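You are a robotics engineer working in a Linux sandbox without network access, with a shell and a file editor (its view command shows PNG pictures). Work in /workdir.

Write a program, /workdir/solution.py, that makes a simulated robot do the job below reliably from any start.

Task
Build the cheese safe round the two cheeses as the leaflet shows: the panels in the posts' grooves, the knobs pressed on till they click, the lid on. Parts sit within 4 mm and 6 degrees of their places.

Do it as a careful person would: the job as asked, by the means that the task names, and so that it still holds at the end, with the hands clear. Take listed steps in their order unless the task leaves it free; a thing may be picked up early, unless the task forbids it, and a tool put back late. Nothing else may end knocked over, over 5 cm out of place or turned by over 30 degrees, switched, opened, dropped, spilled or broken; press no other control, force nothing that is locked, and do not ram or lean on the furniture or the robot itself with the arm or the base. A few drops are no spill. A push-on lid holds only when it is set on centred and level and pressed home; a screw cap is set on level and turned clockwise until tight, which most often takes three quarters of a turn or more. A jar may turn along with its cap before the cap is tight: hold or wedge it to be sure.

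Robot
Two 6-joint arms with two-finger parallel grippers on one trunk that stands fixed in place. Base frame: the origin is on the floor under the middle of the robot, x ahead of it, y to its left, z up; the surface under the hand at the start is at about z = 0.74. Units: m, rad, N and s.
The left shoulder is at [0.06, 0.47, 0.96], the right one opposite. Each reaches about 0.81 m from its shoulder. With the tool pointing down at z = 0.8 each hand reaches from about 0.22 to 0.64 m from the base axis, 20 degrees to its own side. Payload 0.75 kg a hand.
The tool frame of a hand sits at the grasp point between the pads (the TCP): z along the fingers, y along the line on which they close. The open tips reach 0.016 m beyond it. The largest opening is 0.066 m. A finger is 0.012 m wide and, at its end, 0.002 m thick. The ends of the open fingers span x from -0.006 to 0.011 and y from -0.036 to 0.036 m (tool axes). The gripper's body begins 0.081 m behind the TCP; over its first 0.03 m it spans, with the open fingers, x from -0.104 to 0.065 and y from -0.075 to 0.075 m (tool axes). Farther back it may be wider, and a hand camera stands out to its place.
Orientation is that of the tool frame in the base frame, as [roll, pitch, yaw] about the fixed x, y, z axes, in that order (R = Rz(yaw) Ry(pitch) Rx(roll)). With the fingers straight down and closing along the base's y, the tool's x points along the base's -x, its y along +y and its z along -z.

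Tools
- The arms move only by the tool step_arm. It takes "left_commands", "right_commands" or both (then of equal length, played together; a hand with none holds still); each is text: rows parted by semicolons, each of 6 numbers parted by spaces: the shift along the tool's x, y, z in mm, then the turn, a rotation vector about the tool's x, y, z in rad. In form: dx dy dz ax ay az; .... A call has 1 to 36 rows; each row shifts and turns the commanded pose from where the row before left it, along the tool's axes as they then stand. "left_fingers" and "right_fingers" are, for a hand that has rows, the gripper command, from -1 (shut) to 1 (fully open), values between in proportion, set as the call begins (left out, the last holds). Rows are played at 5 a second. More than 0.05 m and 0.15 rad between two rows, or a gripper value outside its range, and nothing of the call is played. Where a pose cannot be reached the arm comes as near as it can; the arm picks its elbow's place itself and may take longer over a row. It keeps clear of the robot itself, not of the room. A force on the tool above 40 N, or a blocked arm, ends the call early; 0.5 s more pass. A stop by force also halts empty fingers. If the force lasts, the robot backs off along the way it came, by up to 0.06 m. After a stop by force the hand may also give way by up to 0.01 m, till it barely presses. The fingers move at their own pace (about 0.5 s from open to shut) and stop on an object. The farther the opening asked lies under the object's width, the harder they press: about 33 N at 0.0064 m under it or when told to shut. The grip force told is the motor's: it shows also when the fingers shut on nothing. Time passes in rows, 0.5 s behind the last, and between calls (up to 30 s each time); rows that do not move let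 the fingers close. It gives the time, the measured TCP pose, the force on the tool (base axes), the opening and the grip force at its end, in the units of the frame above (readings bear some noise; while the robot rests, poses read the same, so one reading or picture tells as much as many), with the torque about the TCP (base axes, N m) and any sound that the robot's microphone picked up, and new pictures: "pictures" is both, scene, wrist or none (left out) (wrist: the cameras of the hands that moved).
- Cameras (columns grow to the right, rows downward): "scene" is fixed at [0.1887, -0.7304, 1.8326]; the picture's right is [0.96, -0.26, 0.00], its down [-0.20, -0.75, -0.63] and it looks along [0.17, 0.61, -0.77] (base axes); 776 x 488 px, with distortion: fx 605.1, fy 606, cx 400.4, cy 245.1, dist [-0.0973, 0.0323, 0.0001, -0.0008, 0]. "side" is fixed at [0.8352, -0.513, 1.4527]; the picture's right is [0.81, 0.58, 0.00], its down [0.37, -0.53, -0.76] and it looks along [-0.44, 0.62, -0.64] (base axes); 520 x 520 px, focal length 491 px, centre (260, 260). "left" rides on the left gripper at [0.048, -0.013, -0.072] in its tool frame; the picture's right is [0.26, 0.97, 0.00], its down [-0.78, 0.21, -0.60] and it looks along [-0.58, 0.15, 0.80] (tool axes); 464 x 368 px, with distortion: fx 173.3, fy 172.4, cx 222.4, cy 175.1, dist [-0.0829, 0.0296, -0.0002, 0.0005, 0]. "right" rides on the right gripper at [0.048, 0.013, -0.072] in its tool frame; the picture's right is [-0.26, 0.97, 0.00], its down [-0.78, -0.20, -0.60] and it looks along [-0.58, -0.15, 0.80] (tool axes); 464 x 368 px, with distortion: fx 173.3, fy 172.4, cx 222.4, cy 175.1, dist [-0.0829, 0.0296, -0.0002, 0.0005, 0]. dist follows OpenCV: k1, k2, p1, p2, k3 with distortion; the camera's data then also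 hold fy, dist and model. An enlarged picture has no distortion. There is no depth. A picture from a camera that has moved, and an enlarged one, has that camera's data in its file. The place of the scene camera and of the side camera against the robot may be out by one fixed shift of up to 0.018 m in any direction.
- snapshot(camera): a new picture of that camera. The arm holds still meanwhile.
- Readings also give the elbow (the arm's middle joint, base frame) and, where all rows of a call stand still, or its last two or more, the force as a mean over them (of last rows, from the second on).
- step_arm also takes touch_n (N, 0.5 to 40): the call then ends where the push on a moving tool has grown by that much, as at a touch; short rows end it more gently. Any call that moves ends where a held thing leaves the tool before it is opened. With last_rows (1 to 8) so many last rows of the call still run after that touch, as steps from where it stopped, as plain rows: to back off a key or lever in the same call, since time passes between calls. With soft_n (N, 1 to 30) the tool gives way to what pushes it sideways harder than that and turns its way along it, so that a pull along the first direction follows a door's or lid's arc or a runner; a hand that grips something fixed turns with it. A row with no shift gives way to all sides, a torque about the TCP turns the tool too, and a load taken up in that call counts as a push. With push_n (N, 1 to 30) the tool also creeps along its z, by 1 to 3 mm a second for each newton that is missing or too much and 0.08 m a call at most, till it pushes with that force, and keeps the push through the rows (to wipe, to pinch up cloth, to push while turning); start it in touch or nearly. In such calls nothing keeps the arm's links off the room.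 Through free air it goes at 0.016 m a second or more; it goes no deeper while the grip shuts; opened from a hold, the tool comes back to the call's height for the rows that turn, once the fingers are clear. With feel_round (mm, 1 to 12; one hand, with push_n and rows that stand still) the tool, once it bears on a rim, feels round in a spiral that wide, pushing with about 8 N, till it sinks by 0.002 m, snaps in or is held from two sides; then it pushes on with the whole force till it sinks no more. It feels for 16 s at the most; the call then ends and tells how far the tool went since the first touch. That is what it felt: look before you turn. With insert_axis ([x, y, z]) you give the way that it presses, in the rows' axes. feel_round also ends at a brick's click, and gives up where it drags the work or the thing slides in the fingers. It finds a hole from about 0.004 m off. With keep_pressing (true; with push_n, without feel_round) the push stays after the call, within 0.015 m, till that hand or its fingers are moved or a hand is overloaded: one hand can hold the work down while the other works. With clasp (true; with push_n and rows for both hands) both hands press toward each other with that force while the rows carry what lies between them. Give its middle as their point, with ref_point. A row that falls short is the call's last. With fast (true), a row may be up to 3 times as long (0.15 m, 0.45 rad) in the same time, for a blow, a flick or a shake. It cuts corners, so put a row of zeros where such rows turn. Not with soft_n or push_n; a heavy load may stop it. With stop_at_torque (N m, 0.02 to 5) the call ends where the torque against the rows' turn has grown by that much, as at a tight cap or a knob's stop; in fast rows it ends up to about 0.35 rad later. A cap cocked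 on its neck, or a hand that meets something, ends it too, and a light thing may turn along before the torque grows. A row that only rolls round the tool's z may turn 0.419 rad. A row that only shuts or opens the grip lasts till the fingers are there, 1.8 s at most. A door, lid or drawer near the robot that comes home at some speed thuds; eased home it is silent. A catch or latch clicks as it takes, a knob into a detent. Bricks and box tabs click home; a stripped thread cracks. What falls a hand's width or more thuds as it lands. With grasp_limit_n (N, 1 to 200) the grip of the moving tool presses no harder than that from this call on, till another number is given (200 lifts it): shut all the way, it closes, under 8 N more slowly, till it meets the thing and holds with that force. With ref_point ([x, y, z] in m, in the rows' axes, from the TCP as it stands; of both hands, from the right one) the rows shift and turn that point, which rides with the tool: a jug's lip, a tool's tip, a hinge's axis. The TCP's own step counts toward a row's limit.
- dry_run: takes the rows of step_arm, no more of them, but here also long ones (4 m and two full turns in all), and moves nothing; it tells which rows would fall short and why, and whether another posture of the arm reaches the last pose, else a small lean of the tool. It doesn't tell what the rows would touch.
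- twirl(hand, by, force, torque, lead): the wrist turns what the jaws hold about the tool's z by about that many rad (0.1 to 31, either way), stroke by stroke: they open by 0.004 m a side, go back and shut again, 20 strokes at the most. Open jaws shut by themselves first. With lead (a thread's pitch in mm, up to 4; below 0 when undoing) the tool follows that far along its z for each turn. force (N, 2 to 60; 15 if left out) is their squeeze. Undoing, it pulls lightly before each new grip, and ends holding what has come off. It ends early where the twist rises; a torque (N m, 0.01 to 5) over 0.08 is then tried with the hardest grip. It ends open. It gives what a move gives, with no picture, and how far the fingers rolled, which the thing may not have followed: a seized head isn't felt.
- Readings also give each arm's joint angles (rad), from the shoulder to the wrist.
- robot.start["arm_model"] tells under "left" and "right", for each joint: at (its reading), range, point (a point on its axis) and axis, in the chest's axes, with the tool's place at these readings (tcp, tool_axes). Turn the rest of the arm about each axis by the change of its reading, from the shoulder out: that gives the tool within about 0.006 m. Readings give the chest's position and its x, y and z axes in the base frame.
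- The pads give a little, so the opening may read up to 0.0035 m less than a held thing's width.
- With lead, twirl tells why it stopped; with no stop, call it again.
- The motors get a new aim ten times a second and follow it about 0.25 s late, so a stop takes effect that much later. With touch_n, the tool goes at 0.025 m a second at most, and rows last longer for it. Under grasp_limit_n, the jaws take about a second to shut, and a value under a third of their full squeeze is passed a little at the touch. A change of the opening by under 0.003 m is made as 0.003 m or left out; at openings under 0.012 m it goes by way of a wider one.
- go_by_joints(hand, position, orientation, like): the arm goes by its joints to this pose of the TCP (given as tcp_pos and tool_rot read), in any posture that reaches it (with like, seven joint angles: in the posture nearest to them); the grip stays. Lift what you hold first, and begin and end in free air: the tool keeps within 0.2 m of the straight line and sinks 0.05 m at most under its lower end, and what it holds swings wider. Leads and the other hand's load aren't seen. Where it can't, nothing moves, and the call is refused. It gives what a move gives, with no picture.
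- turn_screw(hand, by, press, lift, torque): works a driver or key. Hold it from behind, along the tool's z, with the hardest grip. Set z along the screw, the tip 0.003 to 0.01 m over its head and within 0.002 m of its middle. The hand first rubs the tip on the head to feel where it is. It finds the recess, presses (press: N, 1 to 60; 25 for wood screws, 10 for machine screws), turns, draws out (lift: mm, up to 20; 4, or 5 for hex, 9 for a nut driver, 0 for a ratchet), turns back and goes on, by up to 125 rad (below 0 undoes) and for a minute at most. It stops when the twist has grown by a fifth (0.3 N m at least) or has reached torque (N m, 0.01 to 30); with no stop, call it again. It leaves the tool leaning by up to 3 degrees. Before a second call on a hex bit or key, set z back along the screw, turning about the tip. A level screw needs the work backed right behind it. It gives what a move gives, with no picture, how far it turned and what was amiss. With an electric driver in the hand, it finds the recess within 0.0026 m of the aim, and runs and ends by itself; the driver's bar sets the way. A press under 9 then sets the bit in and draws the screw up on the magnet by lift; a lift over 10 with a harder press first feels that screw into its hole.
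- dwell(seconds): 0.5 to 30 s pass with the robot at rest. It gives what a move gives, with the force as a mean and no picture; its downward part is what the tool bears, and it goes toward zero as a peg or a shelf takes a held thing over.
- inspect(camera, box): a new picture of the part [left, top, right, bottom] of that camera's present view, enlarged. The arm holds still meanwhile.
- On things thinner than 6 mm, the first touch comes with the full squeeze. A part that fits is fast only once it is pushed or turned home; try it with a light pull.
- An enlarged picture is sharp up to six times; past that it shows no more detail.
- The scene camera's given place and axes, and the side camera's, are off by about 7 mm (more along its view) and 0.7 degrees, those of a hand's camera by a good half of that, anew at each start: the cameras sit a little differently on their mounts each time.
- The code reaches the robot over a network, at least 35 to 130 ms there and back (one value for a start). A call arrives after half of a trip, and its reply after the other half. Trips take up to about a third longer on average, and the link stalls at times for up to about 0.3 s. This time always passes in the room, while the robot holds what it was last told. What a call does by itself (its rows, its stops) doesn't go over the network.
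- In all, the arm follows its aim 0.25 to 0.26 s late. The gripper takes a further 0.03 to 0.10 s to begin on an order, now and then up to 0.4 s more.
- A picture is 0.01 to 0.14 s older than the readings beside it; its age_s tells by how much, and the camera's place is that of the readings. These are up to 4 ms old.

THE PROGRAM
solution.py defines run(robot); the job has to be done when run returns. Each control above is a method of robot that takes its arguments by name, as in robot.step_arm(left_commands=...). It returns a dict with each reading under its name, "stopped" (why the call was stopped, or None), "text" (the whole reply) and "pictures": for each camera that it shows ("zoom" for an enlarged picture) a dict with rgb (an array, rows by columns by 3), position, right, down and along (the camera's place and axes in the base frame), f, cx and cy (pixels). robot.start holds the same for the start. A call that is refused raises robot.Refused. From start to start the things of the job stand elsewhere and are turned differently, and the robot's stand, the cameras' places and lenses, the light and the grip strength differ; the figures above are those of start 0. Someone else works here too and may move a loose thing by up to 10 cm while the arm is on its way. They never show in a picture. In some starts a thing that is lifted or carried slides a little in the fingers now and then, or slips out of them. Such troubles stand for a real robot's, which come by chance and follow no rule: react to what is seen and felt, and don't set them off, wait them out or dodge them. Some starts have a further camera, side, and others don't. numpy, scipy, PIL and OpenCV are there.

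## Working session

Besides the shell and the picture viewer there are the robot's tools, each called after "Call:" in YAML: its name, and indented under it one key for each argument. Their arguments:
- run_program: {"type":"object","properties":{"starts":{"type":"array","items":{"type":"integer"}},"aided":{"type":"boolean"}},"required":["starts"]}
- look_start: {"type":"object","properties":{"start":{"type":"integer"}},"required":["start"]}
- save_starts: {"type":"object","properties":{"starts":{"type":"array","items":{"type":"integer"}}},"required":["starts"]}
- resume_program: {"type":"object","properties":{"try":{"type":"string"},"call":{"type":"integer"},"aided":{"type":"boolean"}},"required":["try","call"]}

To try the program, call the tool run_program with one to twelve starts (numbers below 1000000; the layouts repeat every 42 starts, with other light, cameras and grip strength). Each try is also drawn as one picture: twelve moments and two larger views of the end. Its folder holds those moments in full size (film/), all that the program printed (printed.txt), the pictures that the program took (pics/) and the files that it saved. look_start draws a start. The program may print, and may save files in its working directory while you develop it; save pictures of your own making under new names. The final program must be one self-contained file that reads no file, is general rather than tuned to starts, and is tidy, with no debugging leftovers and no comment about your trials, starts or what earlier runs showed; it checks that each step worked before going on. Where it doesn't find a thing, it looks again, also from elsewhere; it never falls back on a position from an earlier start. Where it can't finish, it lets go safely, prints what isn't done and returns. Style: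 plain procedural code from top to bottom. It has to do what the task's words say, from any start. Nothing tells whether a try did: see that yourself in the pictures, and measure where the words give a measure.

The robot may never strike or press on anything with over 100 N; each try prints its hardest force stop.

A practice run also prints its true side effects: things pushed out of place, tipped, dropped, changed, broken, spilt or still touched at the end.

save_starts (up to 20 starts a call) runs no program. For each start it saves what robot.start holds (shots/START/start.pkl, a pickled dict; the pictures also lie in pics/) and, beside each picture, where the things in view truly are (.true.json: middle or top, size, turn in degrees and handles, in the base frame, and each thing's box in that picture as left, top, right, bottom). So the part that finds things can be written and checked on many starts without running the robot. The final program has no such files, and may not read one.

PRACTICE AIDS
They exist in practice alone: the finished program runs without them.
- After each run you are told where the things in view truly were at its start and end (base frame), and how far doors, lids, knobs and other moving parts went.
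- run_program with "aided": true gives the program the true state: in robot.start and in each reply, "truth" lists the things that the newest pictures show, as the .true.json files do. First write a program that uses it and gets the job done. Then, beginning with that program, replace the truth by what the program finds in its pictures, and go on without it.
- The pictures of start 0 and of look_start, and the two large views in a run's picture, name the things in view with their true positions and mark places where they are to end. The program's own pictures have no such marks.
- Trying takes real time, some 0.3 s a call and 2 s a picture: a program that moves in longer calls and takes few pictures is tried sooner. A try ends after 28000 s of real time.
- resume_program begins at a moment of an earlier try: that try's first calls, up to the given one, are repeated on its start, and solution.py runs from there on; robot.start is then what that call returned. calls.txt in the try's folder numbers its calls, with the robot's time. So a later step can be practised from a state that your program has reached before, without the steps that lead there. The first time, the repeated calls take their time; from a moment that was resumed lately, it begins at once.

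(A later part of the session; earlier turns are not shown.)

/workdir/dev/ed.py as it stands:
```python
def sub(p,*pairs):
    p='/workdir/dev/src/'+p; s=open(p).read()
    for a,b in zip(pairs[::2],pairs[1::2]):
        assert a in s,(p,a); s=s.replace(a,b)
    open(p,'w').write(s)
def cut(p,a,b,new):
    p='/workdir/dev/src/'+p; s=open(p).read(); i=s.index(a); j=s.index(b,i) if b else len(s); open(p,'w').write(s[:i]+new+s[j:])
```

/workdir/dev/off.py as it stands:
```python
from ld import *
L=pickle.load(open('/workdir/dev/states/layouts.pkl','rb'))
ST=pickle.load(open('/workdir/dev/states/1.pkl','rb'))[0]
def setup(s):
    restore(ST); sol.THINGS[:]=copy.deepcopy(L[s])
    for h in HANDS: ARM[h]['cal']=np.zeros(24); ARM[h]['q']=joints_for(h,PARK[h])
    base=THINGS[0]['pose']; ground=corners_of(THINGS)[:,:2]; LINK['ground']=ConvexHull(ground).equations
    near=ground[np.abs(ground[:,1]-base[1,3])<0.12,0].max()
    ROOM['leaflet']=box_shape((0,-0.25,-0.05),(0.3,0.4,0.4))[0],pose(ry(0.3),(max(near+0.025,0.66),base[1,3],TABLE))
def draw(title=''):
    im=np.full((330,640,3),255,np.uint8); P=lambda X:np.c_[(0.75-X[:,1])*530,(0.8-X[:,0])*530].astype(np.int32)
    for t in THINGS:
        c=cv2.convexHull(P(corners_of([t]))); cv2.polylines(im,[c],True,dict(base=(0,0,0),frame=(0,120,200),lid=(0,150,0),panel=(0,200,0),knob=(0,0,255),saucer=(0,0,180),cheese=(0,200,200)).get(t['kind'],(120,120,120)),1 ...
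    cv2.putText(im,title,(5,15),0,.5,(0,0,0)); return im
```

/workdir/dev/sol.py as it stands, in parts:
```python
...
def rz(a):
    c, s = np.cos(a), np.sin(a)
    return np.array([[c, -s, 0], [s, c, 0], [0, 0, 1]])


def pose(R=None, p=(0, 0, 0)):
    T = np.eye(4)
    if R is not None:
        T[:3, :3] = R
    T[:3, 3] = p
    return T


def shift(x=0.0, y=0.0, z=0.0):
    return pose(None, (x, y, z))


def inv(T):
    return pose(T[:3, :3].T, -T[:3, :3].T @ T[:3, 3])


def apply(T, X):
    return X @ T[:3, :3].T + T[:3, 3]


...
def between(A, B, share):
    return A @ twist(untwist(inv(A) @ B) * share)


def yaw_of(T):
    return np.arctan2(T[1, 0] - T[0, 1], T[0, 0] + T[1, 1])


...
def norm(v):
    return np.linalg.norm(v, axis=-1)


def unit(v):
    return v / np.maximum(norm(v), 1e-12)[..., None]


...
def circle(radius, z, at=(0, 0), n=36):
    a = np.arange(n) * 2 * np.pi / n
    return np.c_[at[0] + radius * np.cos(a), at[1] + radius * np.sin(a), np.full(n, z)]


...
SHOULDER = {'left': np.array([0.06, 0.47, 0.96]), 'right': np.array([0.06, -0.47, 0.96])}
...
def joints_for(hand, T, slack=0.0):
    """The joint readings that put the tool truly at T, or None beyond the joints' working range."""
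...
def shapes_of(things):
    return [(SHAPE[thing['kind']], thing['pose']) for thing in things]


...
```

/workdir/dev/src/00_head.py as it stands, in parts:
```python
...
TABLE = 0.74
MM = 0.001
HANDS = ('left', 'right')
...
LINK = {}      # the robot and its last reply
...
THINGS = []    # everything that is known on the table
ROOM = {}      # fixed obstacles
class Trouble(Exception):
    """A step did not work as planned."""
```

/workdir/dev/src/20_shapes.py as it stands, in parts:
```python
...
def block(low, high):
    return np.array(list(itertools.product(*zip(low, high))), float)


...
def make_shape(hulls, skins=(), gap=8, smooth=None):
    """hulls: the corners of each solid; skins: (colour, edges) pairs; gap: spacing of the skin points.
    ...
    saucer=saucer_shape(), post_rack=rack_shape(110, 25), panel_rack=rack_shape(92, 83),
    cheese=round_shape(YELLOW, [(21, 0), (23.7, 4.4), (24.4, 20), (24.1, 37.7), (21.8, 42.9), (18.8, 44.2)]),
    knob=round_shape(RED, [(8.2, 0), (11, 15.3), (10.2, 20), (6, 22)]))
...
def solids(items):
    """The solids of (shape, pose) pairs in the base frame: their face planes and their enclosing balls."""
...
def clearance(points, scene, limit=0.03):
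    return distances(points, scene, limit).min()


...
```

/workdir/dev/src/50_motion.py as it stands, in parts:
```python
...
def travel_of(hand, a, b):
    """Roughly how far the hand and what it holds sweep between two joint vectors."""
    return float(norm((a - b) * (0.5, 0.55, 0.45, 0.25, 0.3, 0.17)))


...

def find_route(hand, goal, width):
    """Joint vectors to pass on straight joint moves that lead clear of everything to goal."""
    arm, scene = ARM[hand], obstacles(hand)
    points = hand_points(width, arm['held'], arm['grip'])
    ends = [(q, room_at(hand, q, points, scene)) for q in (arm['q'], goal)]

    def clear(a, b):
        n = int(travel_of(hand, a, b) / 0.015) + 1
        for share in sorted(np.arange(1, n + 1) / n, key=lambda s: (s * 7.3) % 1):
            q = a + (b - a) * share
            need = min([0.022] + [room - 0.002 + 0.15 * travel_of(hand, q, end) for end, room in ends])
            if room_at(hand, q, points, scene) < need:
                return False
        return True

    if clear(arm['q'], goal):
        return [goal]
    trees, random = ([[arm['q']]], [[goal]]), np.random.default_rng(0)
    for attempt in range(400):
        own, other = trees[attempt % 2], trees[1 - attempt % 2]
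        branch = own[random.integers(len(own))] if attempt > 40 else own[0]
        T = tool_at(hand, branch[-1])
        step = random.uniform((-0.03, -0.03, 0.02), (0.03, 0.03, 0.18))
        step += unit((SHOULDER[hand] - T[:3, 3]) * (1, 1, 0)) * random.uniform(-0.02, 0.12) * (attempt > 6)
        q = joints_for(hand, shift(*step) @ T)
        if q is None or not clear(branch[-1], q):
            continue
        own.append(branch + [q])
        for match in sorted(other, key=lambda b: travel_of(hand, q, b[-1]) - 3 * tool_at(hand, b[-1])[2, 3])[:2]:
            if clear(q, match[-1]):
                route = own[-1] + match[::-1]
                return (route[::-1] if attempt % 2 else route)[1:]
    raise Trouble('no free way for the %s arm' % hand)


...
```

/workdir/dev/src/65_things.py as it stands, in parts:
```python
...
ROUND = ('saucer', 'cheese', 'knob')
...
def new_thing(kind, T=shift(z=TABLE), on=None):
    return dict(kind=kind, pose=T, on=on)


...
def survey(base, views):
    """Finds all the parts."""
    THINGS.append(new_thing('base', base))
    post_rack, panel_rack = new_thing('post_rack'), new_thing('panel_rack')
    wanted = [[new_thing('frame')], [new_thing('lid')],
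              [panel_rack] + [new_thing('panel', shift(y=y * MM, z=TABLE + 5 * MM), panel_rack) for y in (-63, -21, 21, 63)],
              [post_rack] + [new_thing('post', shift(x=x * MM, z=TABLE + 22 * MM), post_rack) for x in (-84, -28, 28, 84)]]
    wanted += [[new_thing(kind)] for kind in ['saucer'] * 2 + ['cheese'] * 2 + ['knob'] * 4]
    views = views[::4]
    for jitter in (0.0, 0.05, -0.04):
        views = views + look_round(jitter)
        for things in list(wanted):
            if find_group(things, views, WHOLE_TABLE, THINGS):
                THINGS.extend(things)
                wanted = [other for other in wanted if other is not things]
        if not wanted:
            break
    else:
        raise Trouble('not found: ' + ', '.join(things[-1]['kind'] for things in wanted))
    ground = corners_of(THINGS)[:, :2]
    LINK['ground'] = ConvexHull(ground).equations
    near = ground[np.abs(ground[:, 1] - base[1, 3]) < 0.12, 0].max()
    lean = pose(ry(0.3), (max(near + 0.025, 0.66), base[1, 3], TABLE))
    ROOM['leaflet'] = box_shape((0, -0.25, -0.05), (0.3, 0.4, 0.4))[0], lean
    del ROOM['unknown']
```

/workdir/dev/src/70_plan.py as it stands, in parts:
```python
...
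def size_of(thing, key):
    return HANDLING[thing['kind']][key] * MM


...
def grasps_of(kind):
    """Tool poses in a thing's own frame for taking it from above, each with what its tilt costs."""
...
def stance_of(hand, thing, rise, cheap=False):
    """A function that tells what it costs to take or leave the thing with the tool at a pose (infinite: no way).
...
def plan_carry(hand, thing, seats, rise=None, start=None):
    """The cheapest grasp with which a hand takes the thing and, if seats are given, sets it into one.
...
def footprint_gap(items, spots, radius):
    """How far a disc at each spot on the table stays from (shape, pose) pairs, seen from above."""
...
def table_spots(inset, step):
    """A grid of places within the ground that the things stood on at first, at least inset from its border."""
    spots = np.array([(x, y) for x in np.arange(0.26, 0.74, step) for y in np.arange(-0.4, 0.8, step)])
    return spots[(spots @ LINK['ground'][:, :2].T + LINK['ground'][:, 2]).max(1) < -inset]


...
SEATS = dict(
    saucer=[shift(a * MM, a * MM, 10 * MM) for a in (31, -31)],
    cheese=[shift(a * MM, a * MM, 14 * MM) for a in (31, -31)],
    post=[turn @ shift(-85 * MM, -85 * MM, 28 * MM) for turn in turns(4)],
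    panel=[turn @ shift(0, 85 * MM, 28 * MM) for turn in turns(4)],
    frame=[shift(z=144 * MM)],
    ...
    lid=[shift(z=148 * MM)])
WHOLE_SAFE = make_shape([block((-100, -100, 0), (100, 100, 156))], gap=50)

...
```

View /workdir/start0/pics/000_scene.png

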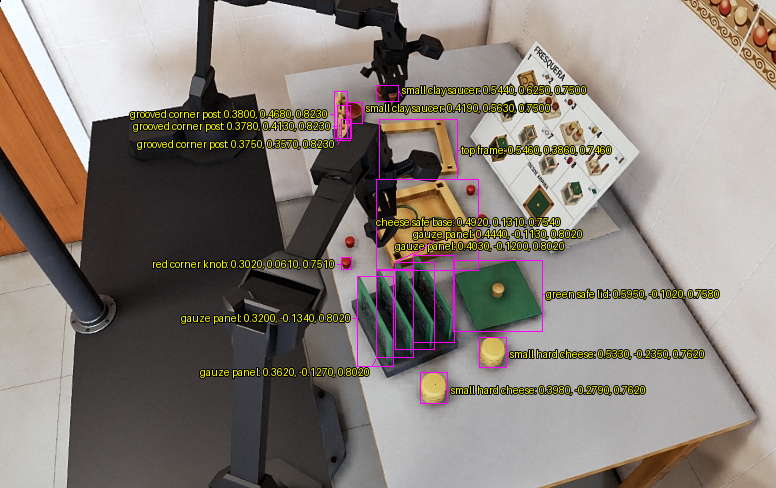

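View /workdir/dev/m1.png

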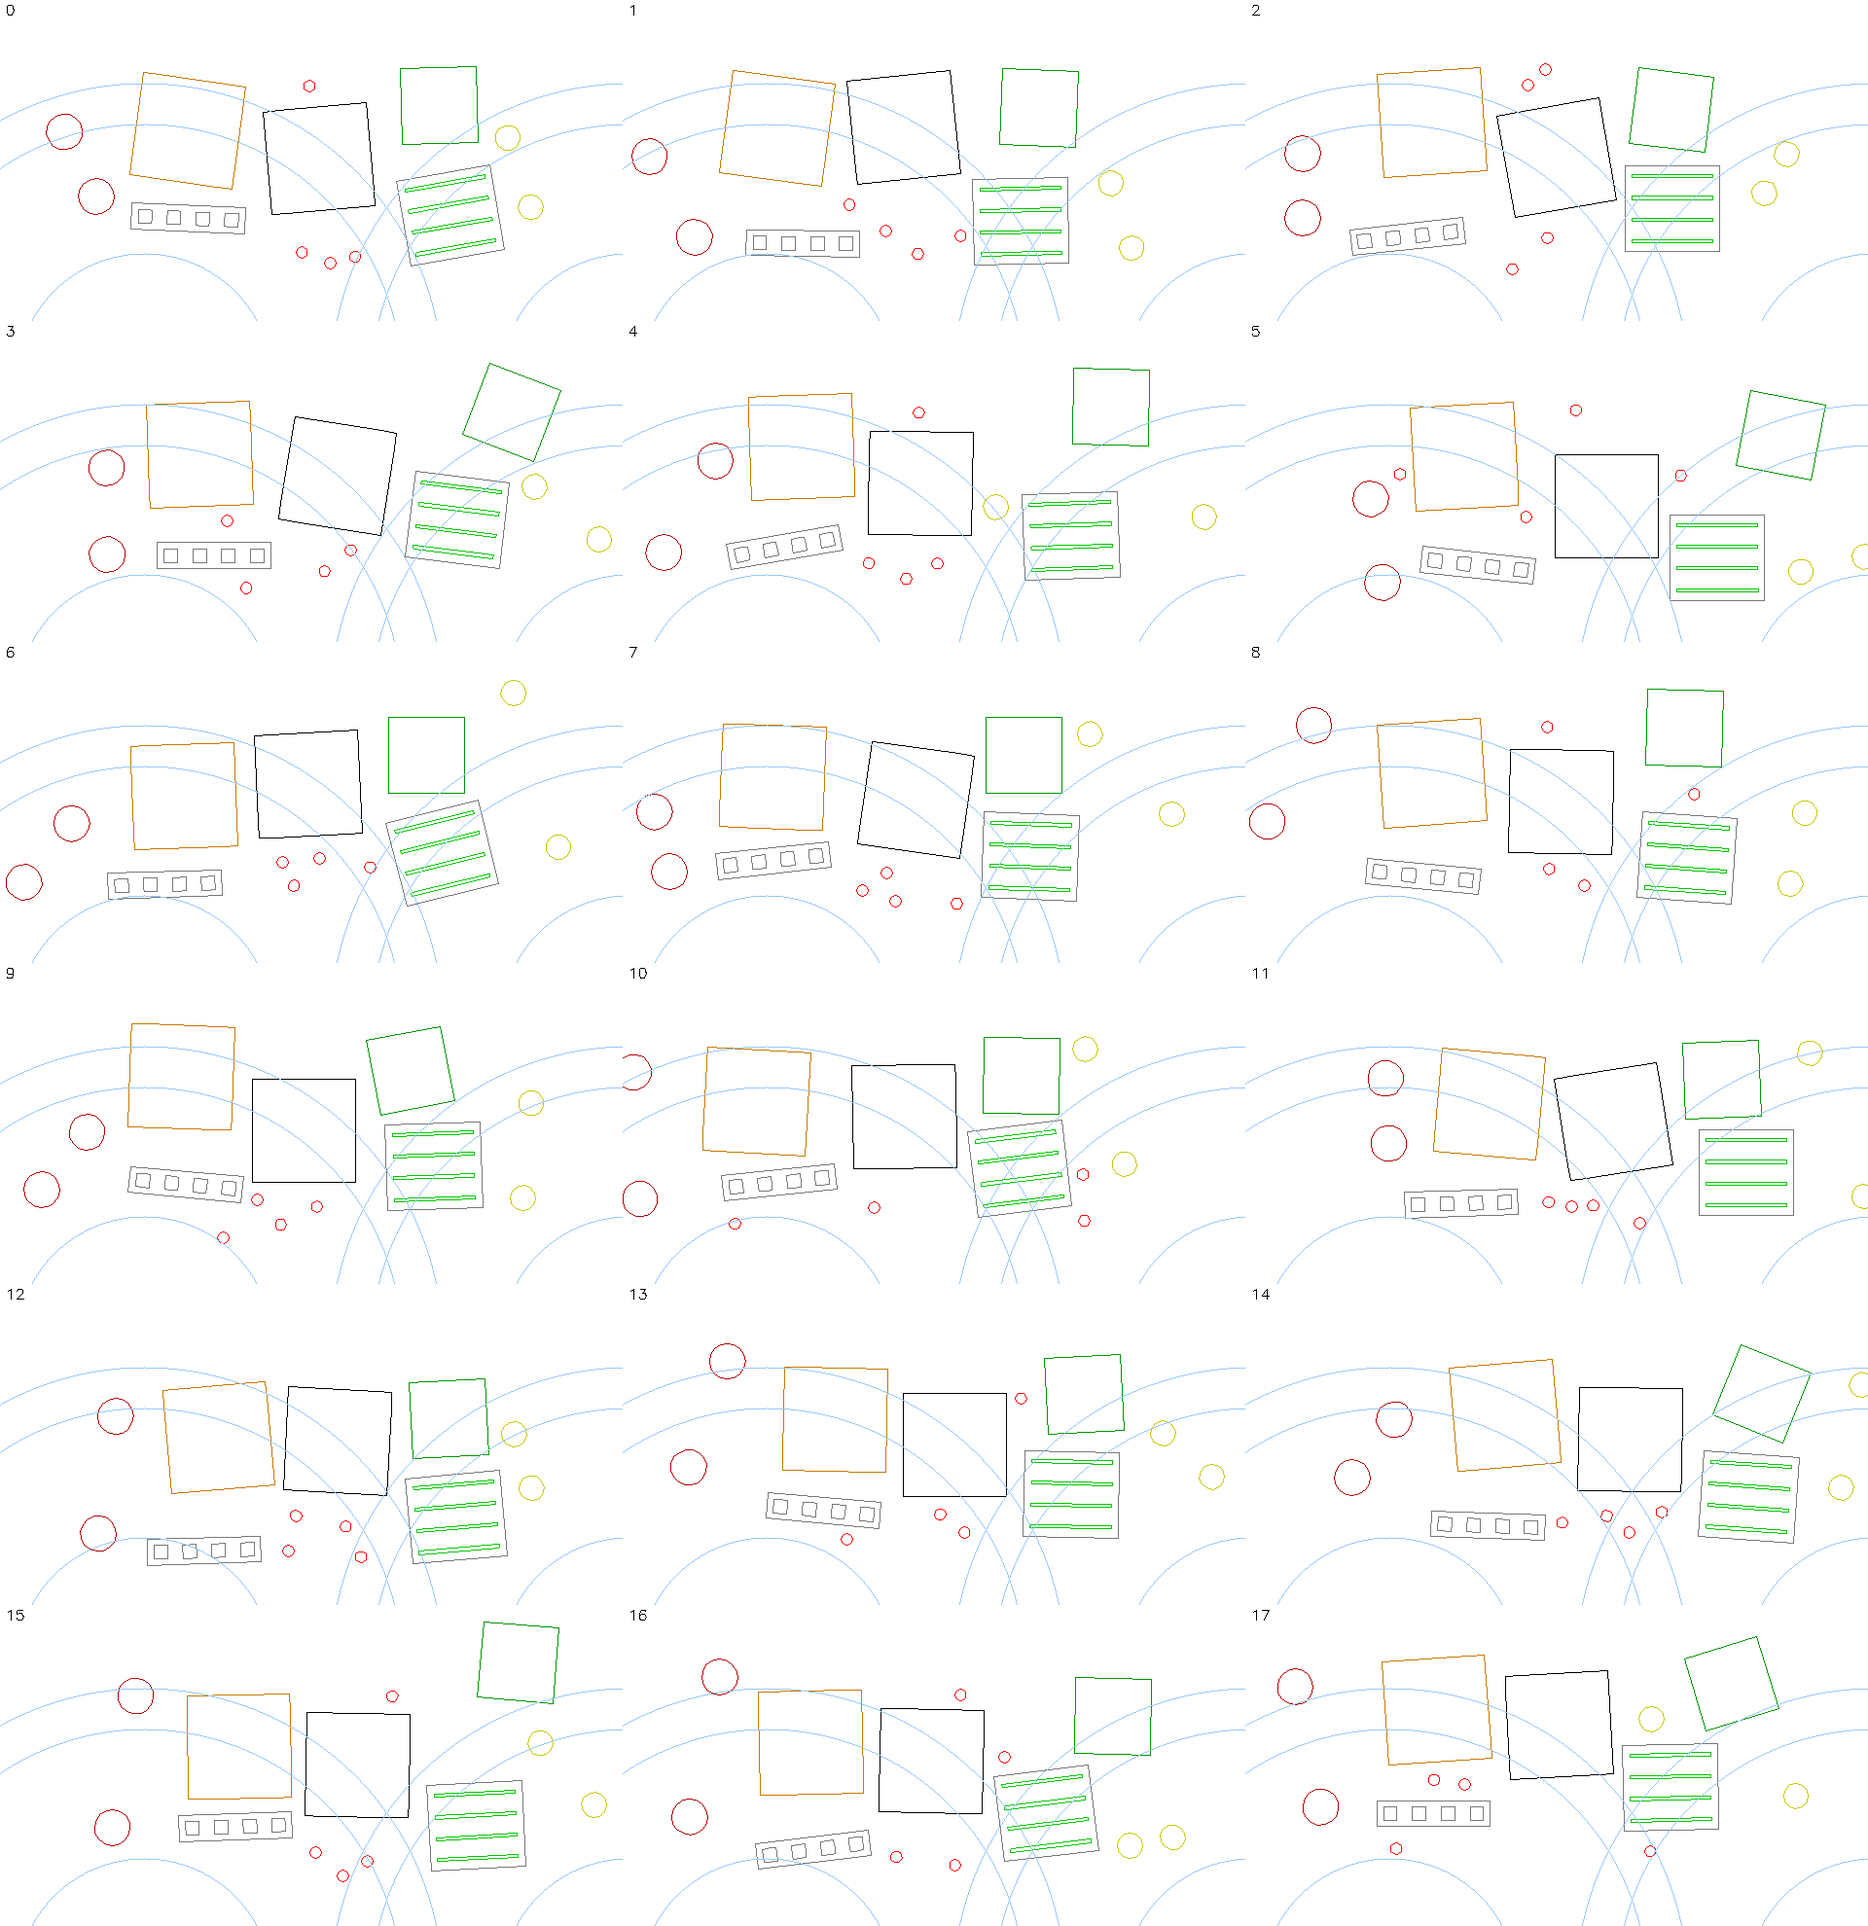

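```bash
cd /workdir/dev
cat > e1.py <<'E'
from ed import *
sub('20_shapes.py',"[(21, 0), (23.7, 4.4), (24.4, 20), (24.1, 37.7), (21.8, 42.9), (18.8, 44.2)]","[(21.3, 0), (23.6, 3.8), (24.3, 20), (24.2, 37), (21.7, 42.5), (18.8, 43.8)]")
sub('50_motion.py',"need = min([0.022] + [room - 0.002 + 0.15 * travel_of(hand, q, end) for end, room in ends])",
 "need = min([wish] + [room - 0.003 + 0.15 * max(0, travel_of(hand, q, end) - 0.04) for end, room in ends])",
 "def find_route(hand, goal, width):\n    \"\"\"Joint vectors to pass on straight joint moves that lead clear of everything to goal.\"\"\"",
 "def find_route(hand, goal, width, wish=0.022):\n    \"\"\"Joint vectors to pass on straight joint moves that lead to goal, if possible wish clear of everything.\"\"\"",
 "    for attempt in range(400):","    for attempt in range(240):",
 "        q = joints_for(hand, shift(*step) @ T)\n",
 "        q = joints_for(hand, shift(*step) @ T if attempt % 10 < 8 else T @ shift(z=-random.uniform(0.02, 0.08)))\n",
 "    raise Trouble('no free way for the %s arm' % hand)","    if wish > 0.01:\n        return find_route(hand, goal, width, 0.008)\n    raise Trouble('no free way for the %s arm' % hand)")
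sub('70_plan.py',"cheese=[shift(a * MM, a * MM, 14 * MM)","cheese=[shift(a * MM, a * MM, 15 * MM)")
cut('70_plan.py','WHOLE_SAFE =',None,'''WHOLE_SAFE = make_shape([block((-100, -100, 0), (100, 100, 178))], gap=50)


def swept(poses, margin=0.0):
    """The space that the base or the frame takes up on its way through the poses."""
    outline = block((-0.1 - margin, -0.1 - margin, 0), (0.1 + margin, 0.1 + margin, 0.028))
    return [(make_shape([np.r_[apply(A, outline), apply(B, outline)] / MM], gap=1000), np.eye(4))
            for A, B in zip(poses, poses[1:] or poses)]


def gap_between(things, items):
    scene = solids(items)
    return min([clearance(apply(T, shape['points']), scene) for shape, T in shapes_of(things)] + [0.03])


def reach_cost(site):
    """What it costs the left arm to reach the highest and the farthest seats with the base at the site."""
    total = 0
    for kind in ('panel', 'post'):
        thing = new_thing(kind)
        stance = stance_of('left', thing, size_of(thing, 'rise'), cheap=True)
        for seat in SEATS[kind]:
            best = 6
            for grasp, cost in grasps_of(kind):
                if cost < best:
                    best = min(best, cost + stance(site @ seat @ grasp))
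            total += best
    return total


def plan_site(base, frame):
    """The poses through which the base slides to where the left arm reaches all of it, and the frame's spot meanwhile."""
    staying = [t for t in THINGS if t['on'] is None and t['kind'] not in ROUND + ('base', 'frame')]
    rack = next(t for t in THINGS if t['kind'] == 'post_rack')
    square_to = lambda T: base['pose'][:3, :3] @ rz((yaw_of(inv(base['pose']) @ T) + np.pi / 4) % (np.pi / 2) - np.pi / 4)
    rotations, best = (base['pose'][:3, :3], square_to(rack['pose'])), (np.inf, None, None)

    def places(inset, step):
        spots = table_spots(inset, step)
        spots = spots[(footprint_gap(shapes_of(staying), spots, 0.1) > 0.012) & (norm(spots - SHOULDER['left'][:2]) < 0.56)]
        options = [pose(R, (*spot, TABLE)) for spot in spots for R in rotations]
        return [T for T in options if gap_between(staying, [(WHOLE_SAFE, T)]) > 0.018]

    outside = lambda T: (LINK['ground'] @ np.r_[T[:2, 3], 1]).max()
    spots = sorted([frame['pose']] + places(-0.03, 0.02), key=lambda T: norm(T[:2, 3] - SHOULDER['left'][:2]))
    sites = [T for T in places(0.06, 0.015) if T[1, 3] > ROOM['middle'] + 0.14]
    for cost, site in sorted(((reach_cost(T) + 2 * norm(T[:2, 3] - base['pose'][:2, 3]), T) for T in sites), key=lambda s: s[0]):
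        if cost > best[0]:
            break
        corner = pose(base['pose'][:3, :3], (max(site[0, 3], base['pose'][0, 3]), base['pose'][1, 3], TABLE))
        beside = pose(site[:3, :3], (corner[0, 3], site[1, 3], TABLE))
        now = min(0.012, gap_between(staying, shapes_of([base])) - 0.002)
        for way in ([site], [corner, site], [beside, site]):
            taken = swept([base['pose']] + way)
            if gap_between(staying, taken) > now:
                for spot in spots:
                    total = cost + 0.3 * len(way) + 15 * max(0, outside(spot) + 0.05) + norm(spot[:2, 3] - SHOULDER['left'][:2])
                    if total < best[0] and spot[1, 3] > site[1, 3] + 0.1 and gap_between([new_thing('frame', spot)], taken) > 0.025:
                        best = total, way, spot
                break
    if best[1] is None:
        raise Trouble('no site for the base')
    return best[1:]


def plan_slide(base, site):
    """The grasp on the base's wall with which the left hand draws it to the site."""
    stance, ahead = stance_of('left', base, 0.003), unit(site[:2, 3] - base['pose'][:2, 3])
    best = np.inf, None
    for grasp, cost in grasps_of('base'):
        leading = unit((base['pose'] @ grasp)[:2, 3] - base['pose'][:2, 3]) @ ahead
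        cost += 1.5 * (1 - leading ** 2) + 0.3 * (1 - leading)
        if cost < best[0]:
            cost += max(stance(between(base['pose'], site, share) @ grasp) for share in np.linspace(0, 1, 6))
        if cost < best[0]:
            best = cost, grasp
    if best[1] is None:
        raise Trouble('the base cannot be slid')
    return best[1]
''')
sub('70_plan.py',"ROOM['middle']","LINK['middle']")
sub('65_things.py',"    near = ground[","    LINK['middle'] = base[1, 3]\n    near = ground[")
sub('../off.py',"LINK['ground']=ConvexHull(ground).equations","LINK['ground']=ConvexHull(ground).equations; LINK['middle']=base[1,3]")
E
python e1.py && python build.py final >/dev/null && cat > t31.py <<'E'
from off import *
ims=[]
for s in range(int(sys.argv[1]),int(sys.argv[2])):
    setup(s); base=THINGS[0]; t0=time.time(); fr=[t for t in THINGS if t['kind']=='frame'][0]
    o=[]
    free=[base['pose']@S for S in SEATS['saucer']]
    for t in [t for t in THINGS if t['kind']=='saucer']:
        S=free.pop(); o.append('%.1f'%plan_carry('left',t,[S])[0]); t['pose']=S; t['on']=base
    try:
        way,spot=plan_site(base,fr)
        print(s,'saucers',o,'base',base['pose'][:2,3],'site',way[-1][:2,3],len(way),'reach %.1f'%reach_cost(way[-1]),'frame',spot[:2,3],'out %.3f'%(LINK['ground']@np.r_[spot[:2,3],1]).max(),'dy %.2f'%(spot[1,3]-base['pose'][1,3]),'%.0fs'%(time.time()-t0),flush=True)
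    except Trouble as e: print(s,o,e)
E
(python t31.py 0 20 > a.txt &  python t31.py 20 40 > b.txt; wait); cat a.txt b.txt
```

```text
0 saucers ['0.1', '0.0'] base [0.49 0.13] site [0.53 0.31] 2 reach 1.7 frame [0.54 0.54] out -0.076 dy 0.41 2s
1 saucers ['0.1', '0.0'] base [0.55 0.2 ] site [0.49 0.37] 1 reach 0.2 frame [0.44 0.64] out -0.058 dy 0.44 3s
2 saucers ['0.0', '0.0'] base [0.49 0.15] site [0.52 0.31] 1 reach 0.8 frame [0.48 0.54] out -0.112 dy 0.39 3s
3 saucers ['0.0', '0.0'] base [0.5 0.1] site [0.5  0.29] 1 reach 1.0 frame [0.5  0.52] out -0.057 dy 0.43 2s
4 saucers ['0.0', '0.0'] base [0.48 0.17] site [0.53 0.34] 2 reach 1.2 frame [0.5  0.56] out -0.057 dy 0.39 2s
5 saucers ['0.1', '0.1'] base [0.44 0.05] site [0.47 0.23] 2 reach 0.9 frame [0.5  0.46] out -0.049 dy 0.41 3s
6 saucers ['0.0', '0.1'] base [0.52 0.15] site [0.49 0.35] 1 reach 0.2 frame [0.36 0.66] out -0.052 dy 0.51 2s
7 saucers ['0.1', '0.0'] base [0.49 0.18] site [0.55 0.37] 2 reach 2.1 frame [0.52 0.6 ] out -0.058 dy 0.42 2s
8 saucers ['0.1', '0.1'] base [0.49 0.14] site [0.49 0.35] 1 reach 0.4 frame [0.44 0.64] out -0.050 dy 0.50 4s
9 saucers ['0.0', '0.0'] base [0.47 0.16] site [0.52 0.32] 2 reach 1.6 frame [0.38 0.62] out -0.064 dy 0.46 2s
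10 saucers ['0.0', '0.0'] base [0.5 0.2] site [0.53 0.35] 2 reach 1.4 frame [0.36 0.68] out -0.057 dy 0.48 3s
11 saucers ['0.4', '0.2'] base [0.49 0.04] site [0.49 0.23] 1 reach 0.9 frame [0.48 0.46] out -0.048 dy 0.42 3s
12 saucers ['0.1', '0.2'] base [0.49 0.1 ] site [0.44 0.26] 1 reach 0.2 frame [0.44 0.5 ] out -0.075 dy 0.41 4s
13 saucers ['0.1', '0.1'] base [0.49 0.11] site [0.5  0.31] 1 reach 1.1 frame [0.46 0.6 ] out -0.050 dy 0.49 3s
14 saucers ['0.9', '0.6'] base [0.5 0. ] site [0.49 0.28] 1 reach 0.7 frame [0.44 0.52] out -0.044 dy 0.52 4s
15 saucers ['0.3', '0.2'] base [0.49 0.06] site [0.52 0.29] 2 reach 1.3 frame [0.38 0.54] out -0.025 dy 0.48 3s
16 saucers ['0.0', '0.1'] base [0.5  0.15] site [0.49 0.35] 1 reach 0.3 frame [0.46 0.58] out -0.059 dy 0.43 4s
17 saucers ['0.3', '0.2'] base [0.57 0.14] site [0.55 0.35] 1 reach 2.4 frame [0.54 0.58] out -0.085 dy 0.44 3s
18 saucers ['0.8', '0.6'] base [0.54 0.05] site [0.47 0.31] 1 reach 0.3 frame [0.32 0.54] out -0.023 dy 0.49 4s
19 saucers ['inf', 'inf'] base [0.55 0.  ] site [0.53 0.19] 1 reach 7.3 frame [0.6 0.4] out -0.060 dy 0.40 2s
20 saucers ['0.0', '0.0'] base [0.5  0.24] site [0.49 0.43] 1 reach 0.2 frame [0.36 0.66] out -0.058 dy 0.42 2s
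21 saucers ['inf', 'inf'] base [0.56 0.01] site [0.58 0.28] 2 reach 7.4 frame [0.6 0.5] out -0.044 dy 0.49 2s
22 saucers ['0.5', '0.3'] base [0.51 0.04] site [0.5  0.31] 1 reach 0.7 frame [0.4  0.54] out -0.047 dy 0.50 2s
23 saucers ['0.0', '0.0'] base [0.55 0.14] site [0.47 0.35] 1 reach 0.1 frame [0.46 0.6 ] out -0.050 dy 0.46 3s
24 saucers ['0.0', '0.0'] base [0.47 0.17] site [0.5  0.32] 1 reach 1.2 frame [0.4  0.64] out -0.064 dy 0.47 3s
25 saucers ['0.3', '0.2'] base [0.47 0.04] site [0.52 0.28] 2 reach 2.0 frame [0.4  0.52] out -0.039 dy 0.48 2s
26 saucers ['0.0', '0.0'] base [0.49 0.15] site [0.47 0.35] 1 reach 0.1 frame [0.38 0.6 ] out -0.058 dy 0.45 3s
27 saucers ['0.8', '0.6'] base [0.5  0.01] site [0.5  0.28] 1 reach 1.1 frame [0.58 0.5 ] out -0.030 dy 0.49 3s
28 saucers ['0.3', '0.2'] base [0.48 0.04] site [0.5  0.29] 1 reach 0.9 frame [0.44 0.52] out 0.003 dy 0.48 3s
29 saucers ['0.8', '0.6'] base [0.54 0.05] site [0.52 0.23] 1 reach 2.4 frame [0.54 0.46] out -0.052 dy 0.41 3s
30 saucers ['0.0', '0.0'] base [0.47 0.14] site [0.5 0.4] 2 reach 0.5 frame [0.46 0.64] out -0.057 dy 0.50 4s
31 saucers ['0.0', '0.0'] base [0.43 0.08] site [0.49 0.35] 2 reach 0.2 frame [0.36 0.58] out -0.054 dy 0.50 4s
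32 saucers ['0.0', '0.0'] base [0.47 0.15] site [0.52 0.32] 2 reach 1.2 frame [0.4  0.68] out -0.047 dy 0.53 2s
33 saucers ['0.1', '0.0'] base [0.44 0.1 ] site [0.44 0.26] 1 reach 0.2 frame [0.32 0.54] out -0.056 dy 0.44 4s
34 saucers ['0.0', '0.0'] base [0.48 0.16] site [0.5  0.34] 1 reach 0.7 frame [0.5  0.56] out -0.066 dy 0.40 3s
35 saucers ['0.4', '0.2'] base [0.48 0.03] site [0.5  0.29] 2 reach 0.9 frame [0.38 0.52] out -0.032 dy 0.49 3s
36 saucers ['0.1', '0.0'] base [0.5  0.16] site [0.49 0.35] 1 reach 0.3 frame [0.46 0.58] out -0.054 dy 0.42 3s
37 saucers ['0.0', '0.0'] base [0.49 0.15] site [0.52 0.31] 1 reach 1.1 frame [0.5  0.54] out -0.099 dy 0.39 2s
38 saucers ['0.1', '0.0'] base [0.51 0.12] site [0.5  0.32] 1 reach 0.7 frame [0.48 0.56] out -0.052 dy 0.44 2s
39 saucers ['0.0', '0.0'] base [0.48 0.17] site [0.52 0.35] 2 reach 1.1 frame [0.52 0.58] out -0.054 dy 0.41 3s
```

```bash
cd /workdir/dev && cat > t30.py <<'E'
from off import *
ims=[]
for s in map(int,sys.argv[1:]):
    setup(s); im=draw(str(s))
    P=lambda X:np.c_[(0.75-X[:,1])*530,(0.8-X[:,0])*530].astype(np.int32)
    for h in HANDS:
        c=P(SHOULDER[h][None,:])[0]
        for r in (0.25,0.5,0.58): cv2.circle(im,(int(c[0]),int(c[1])),int(r*530),(255,200,150),1)
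    ims.append(im)
cv2.imwrite('/workdir/dev/m1.png',np.vstack([np.hstack(ims[i:i+2]) for i in range(0,len(ims),2)]))
E
python t30.py 19 21 18 29
```

```text
(no output)
```

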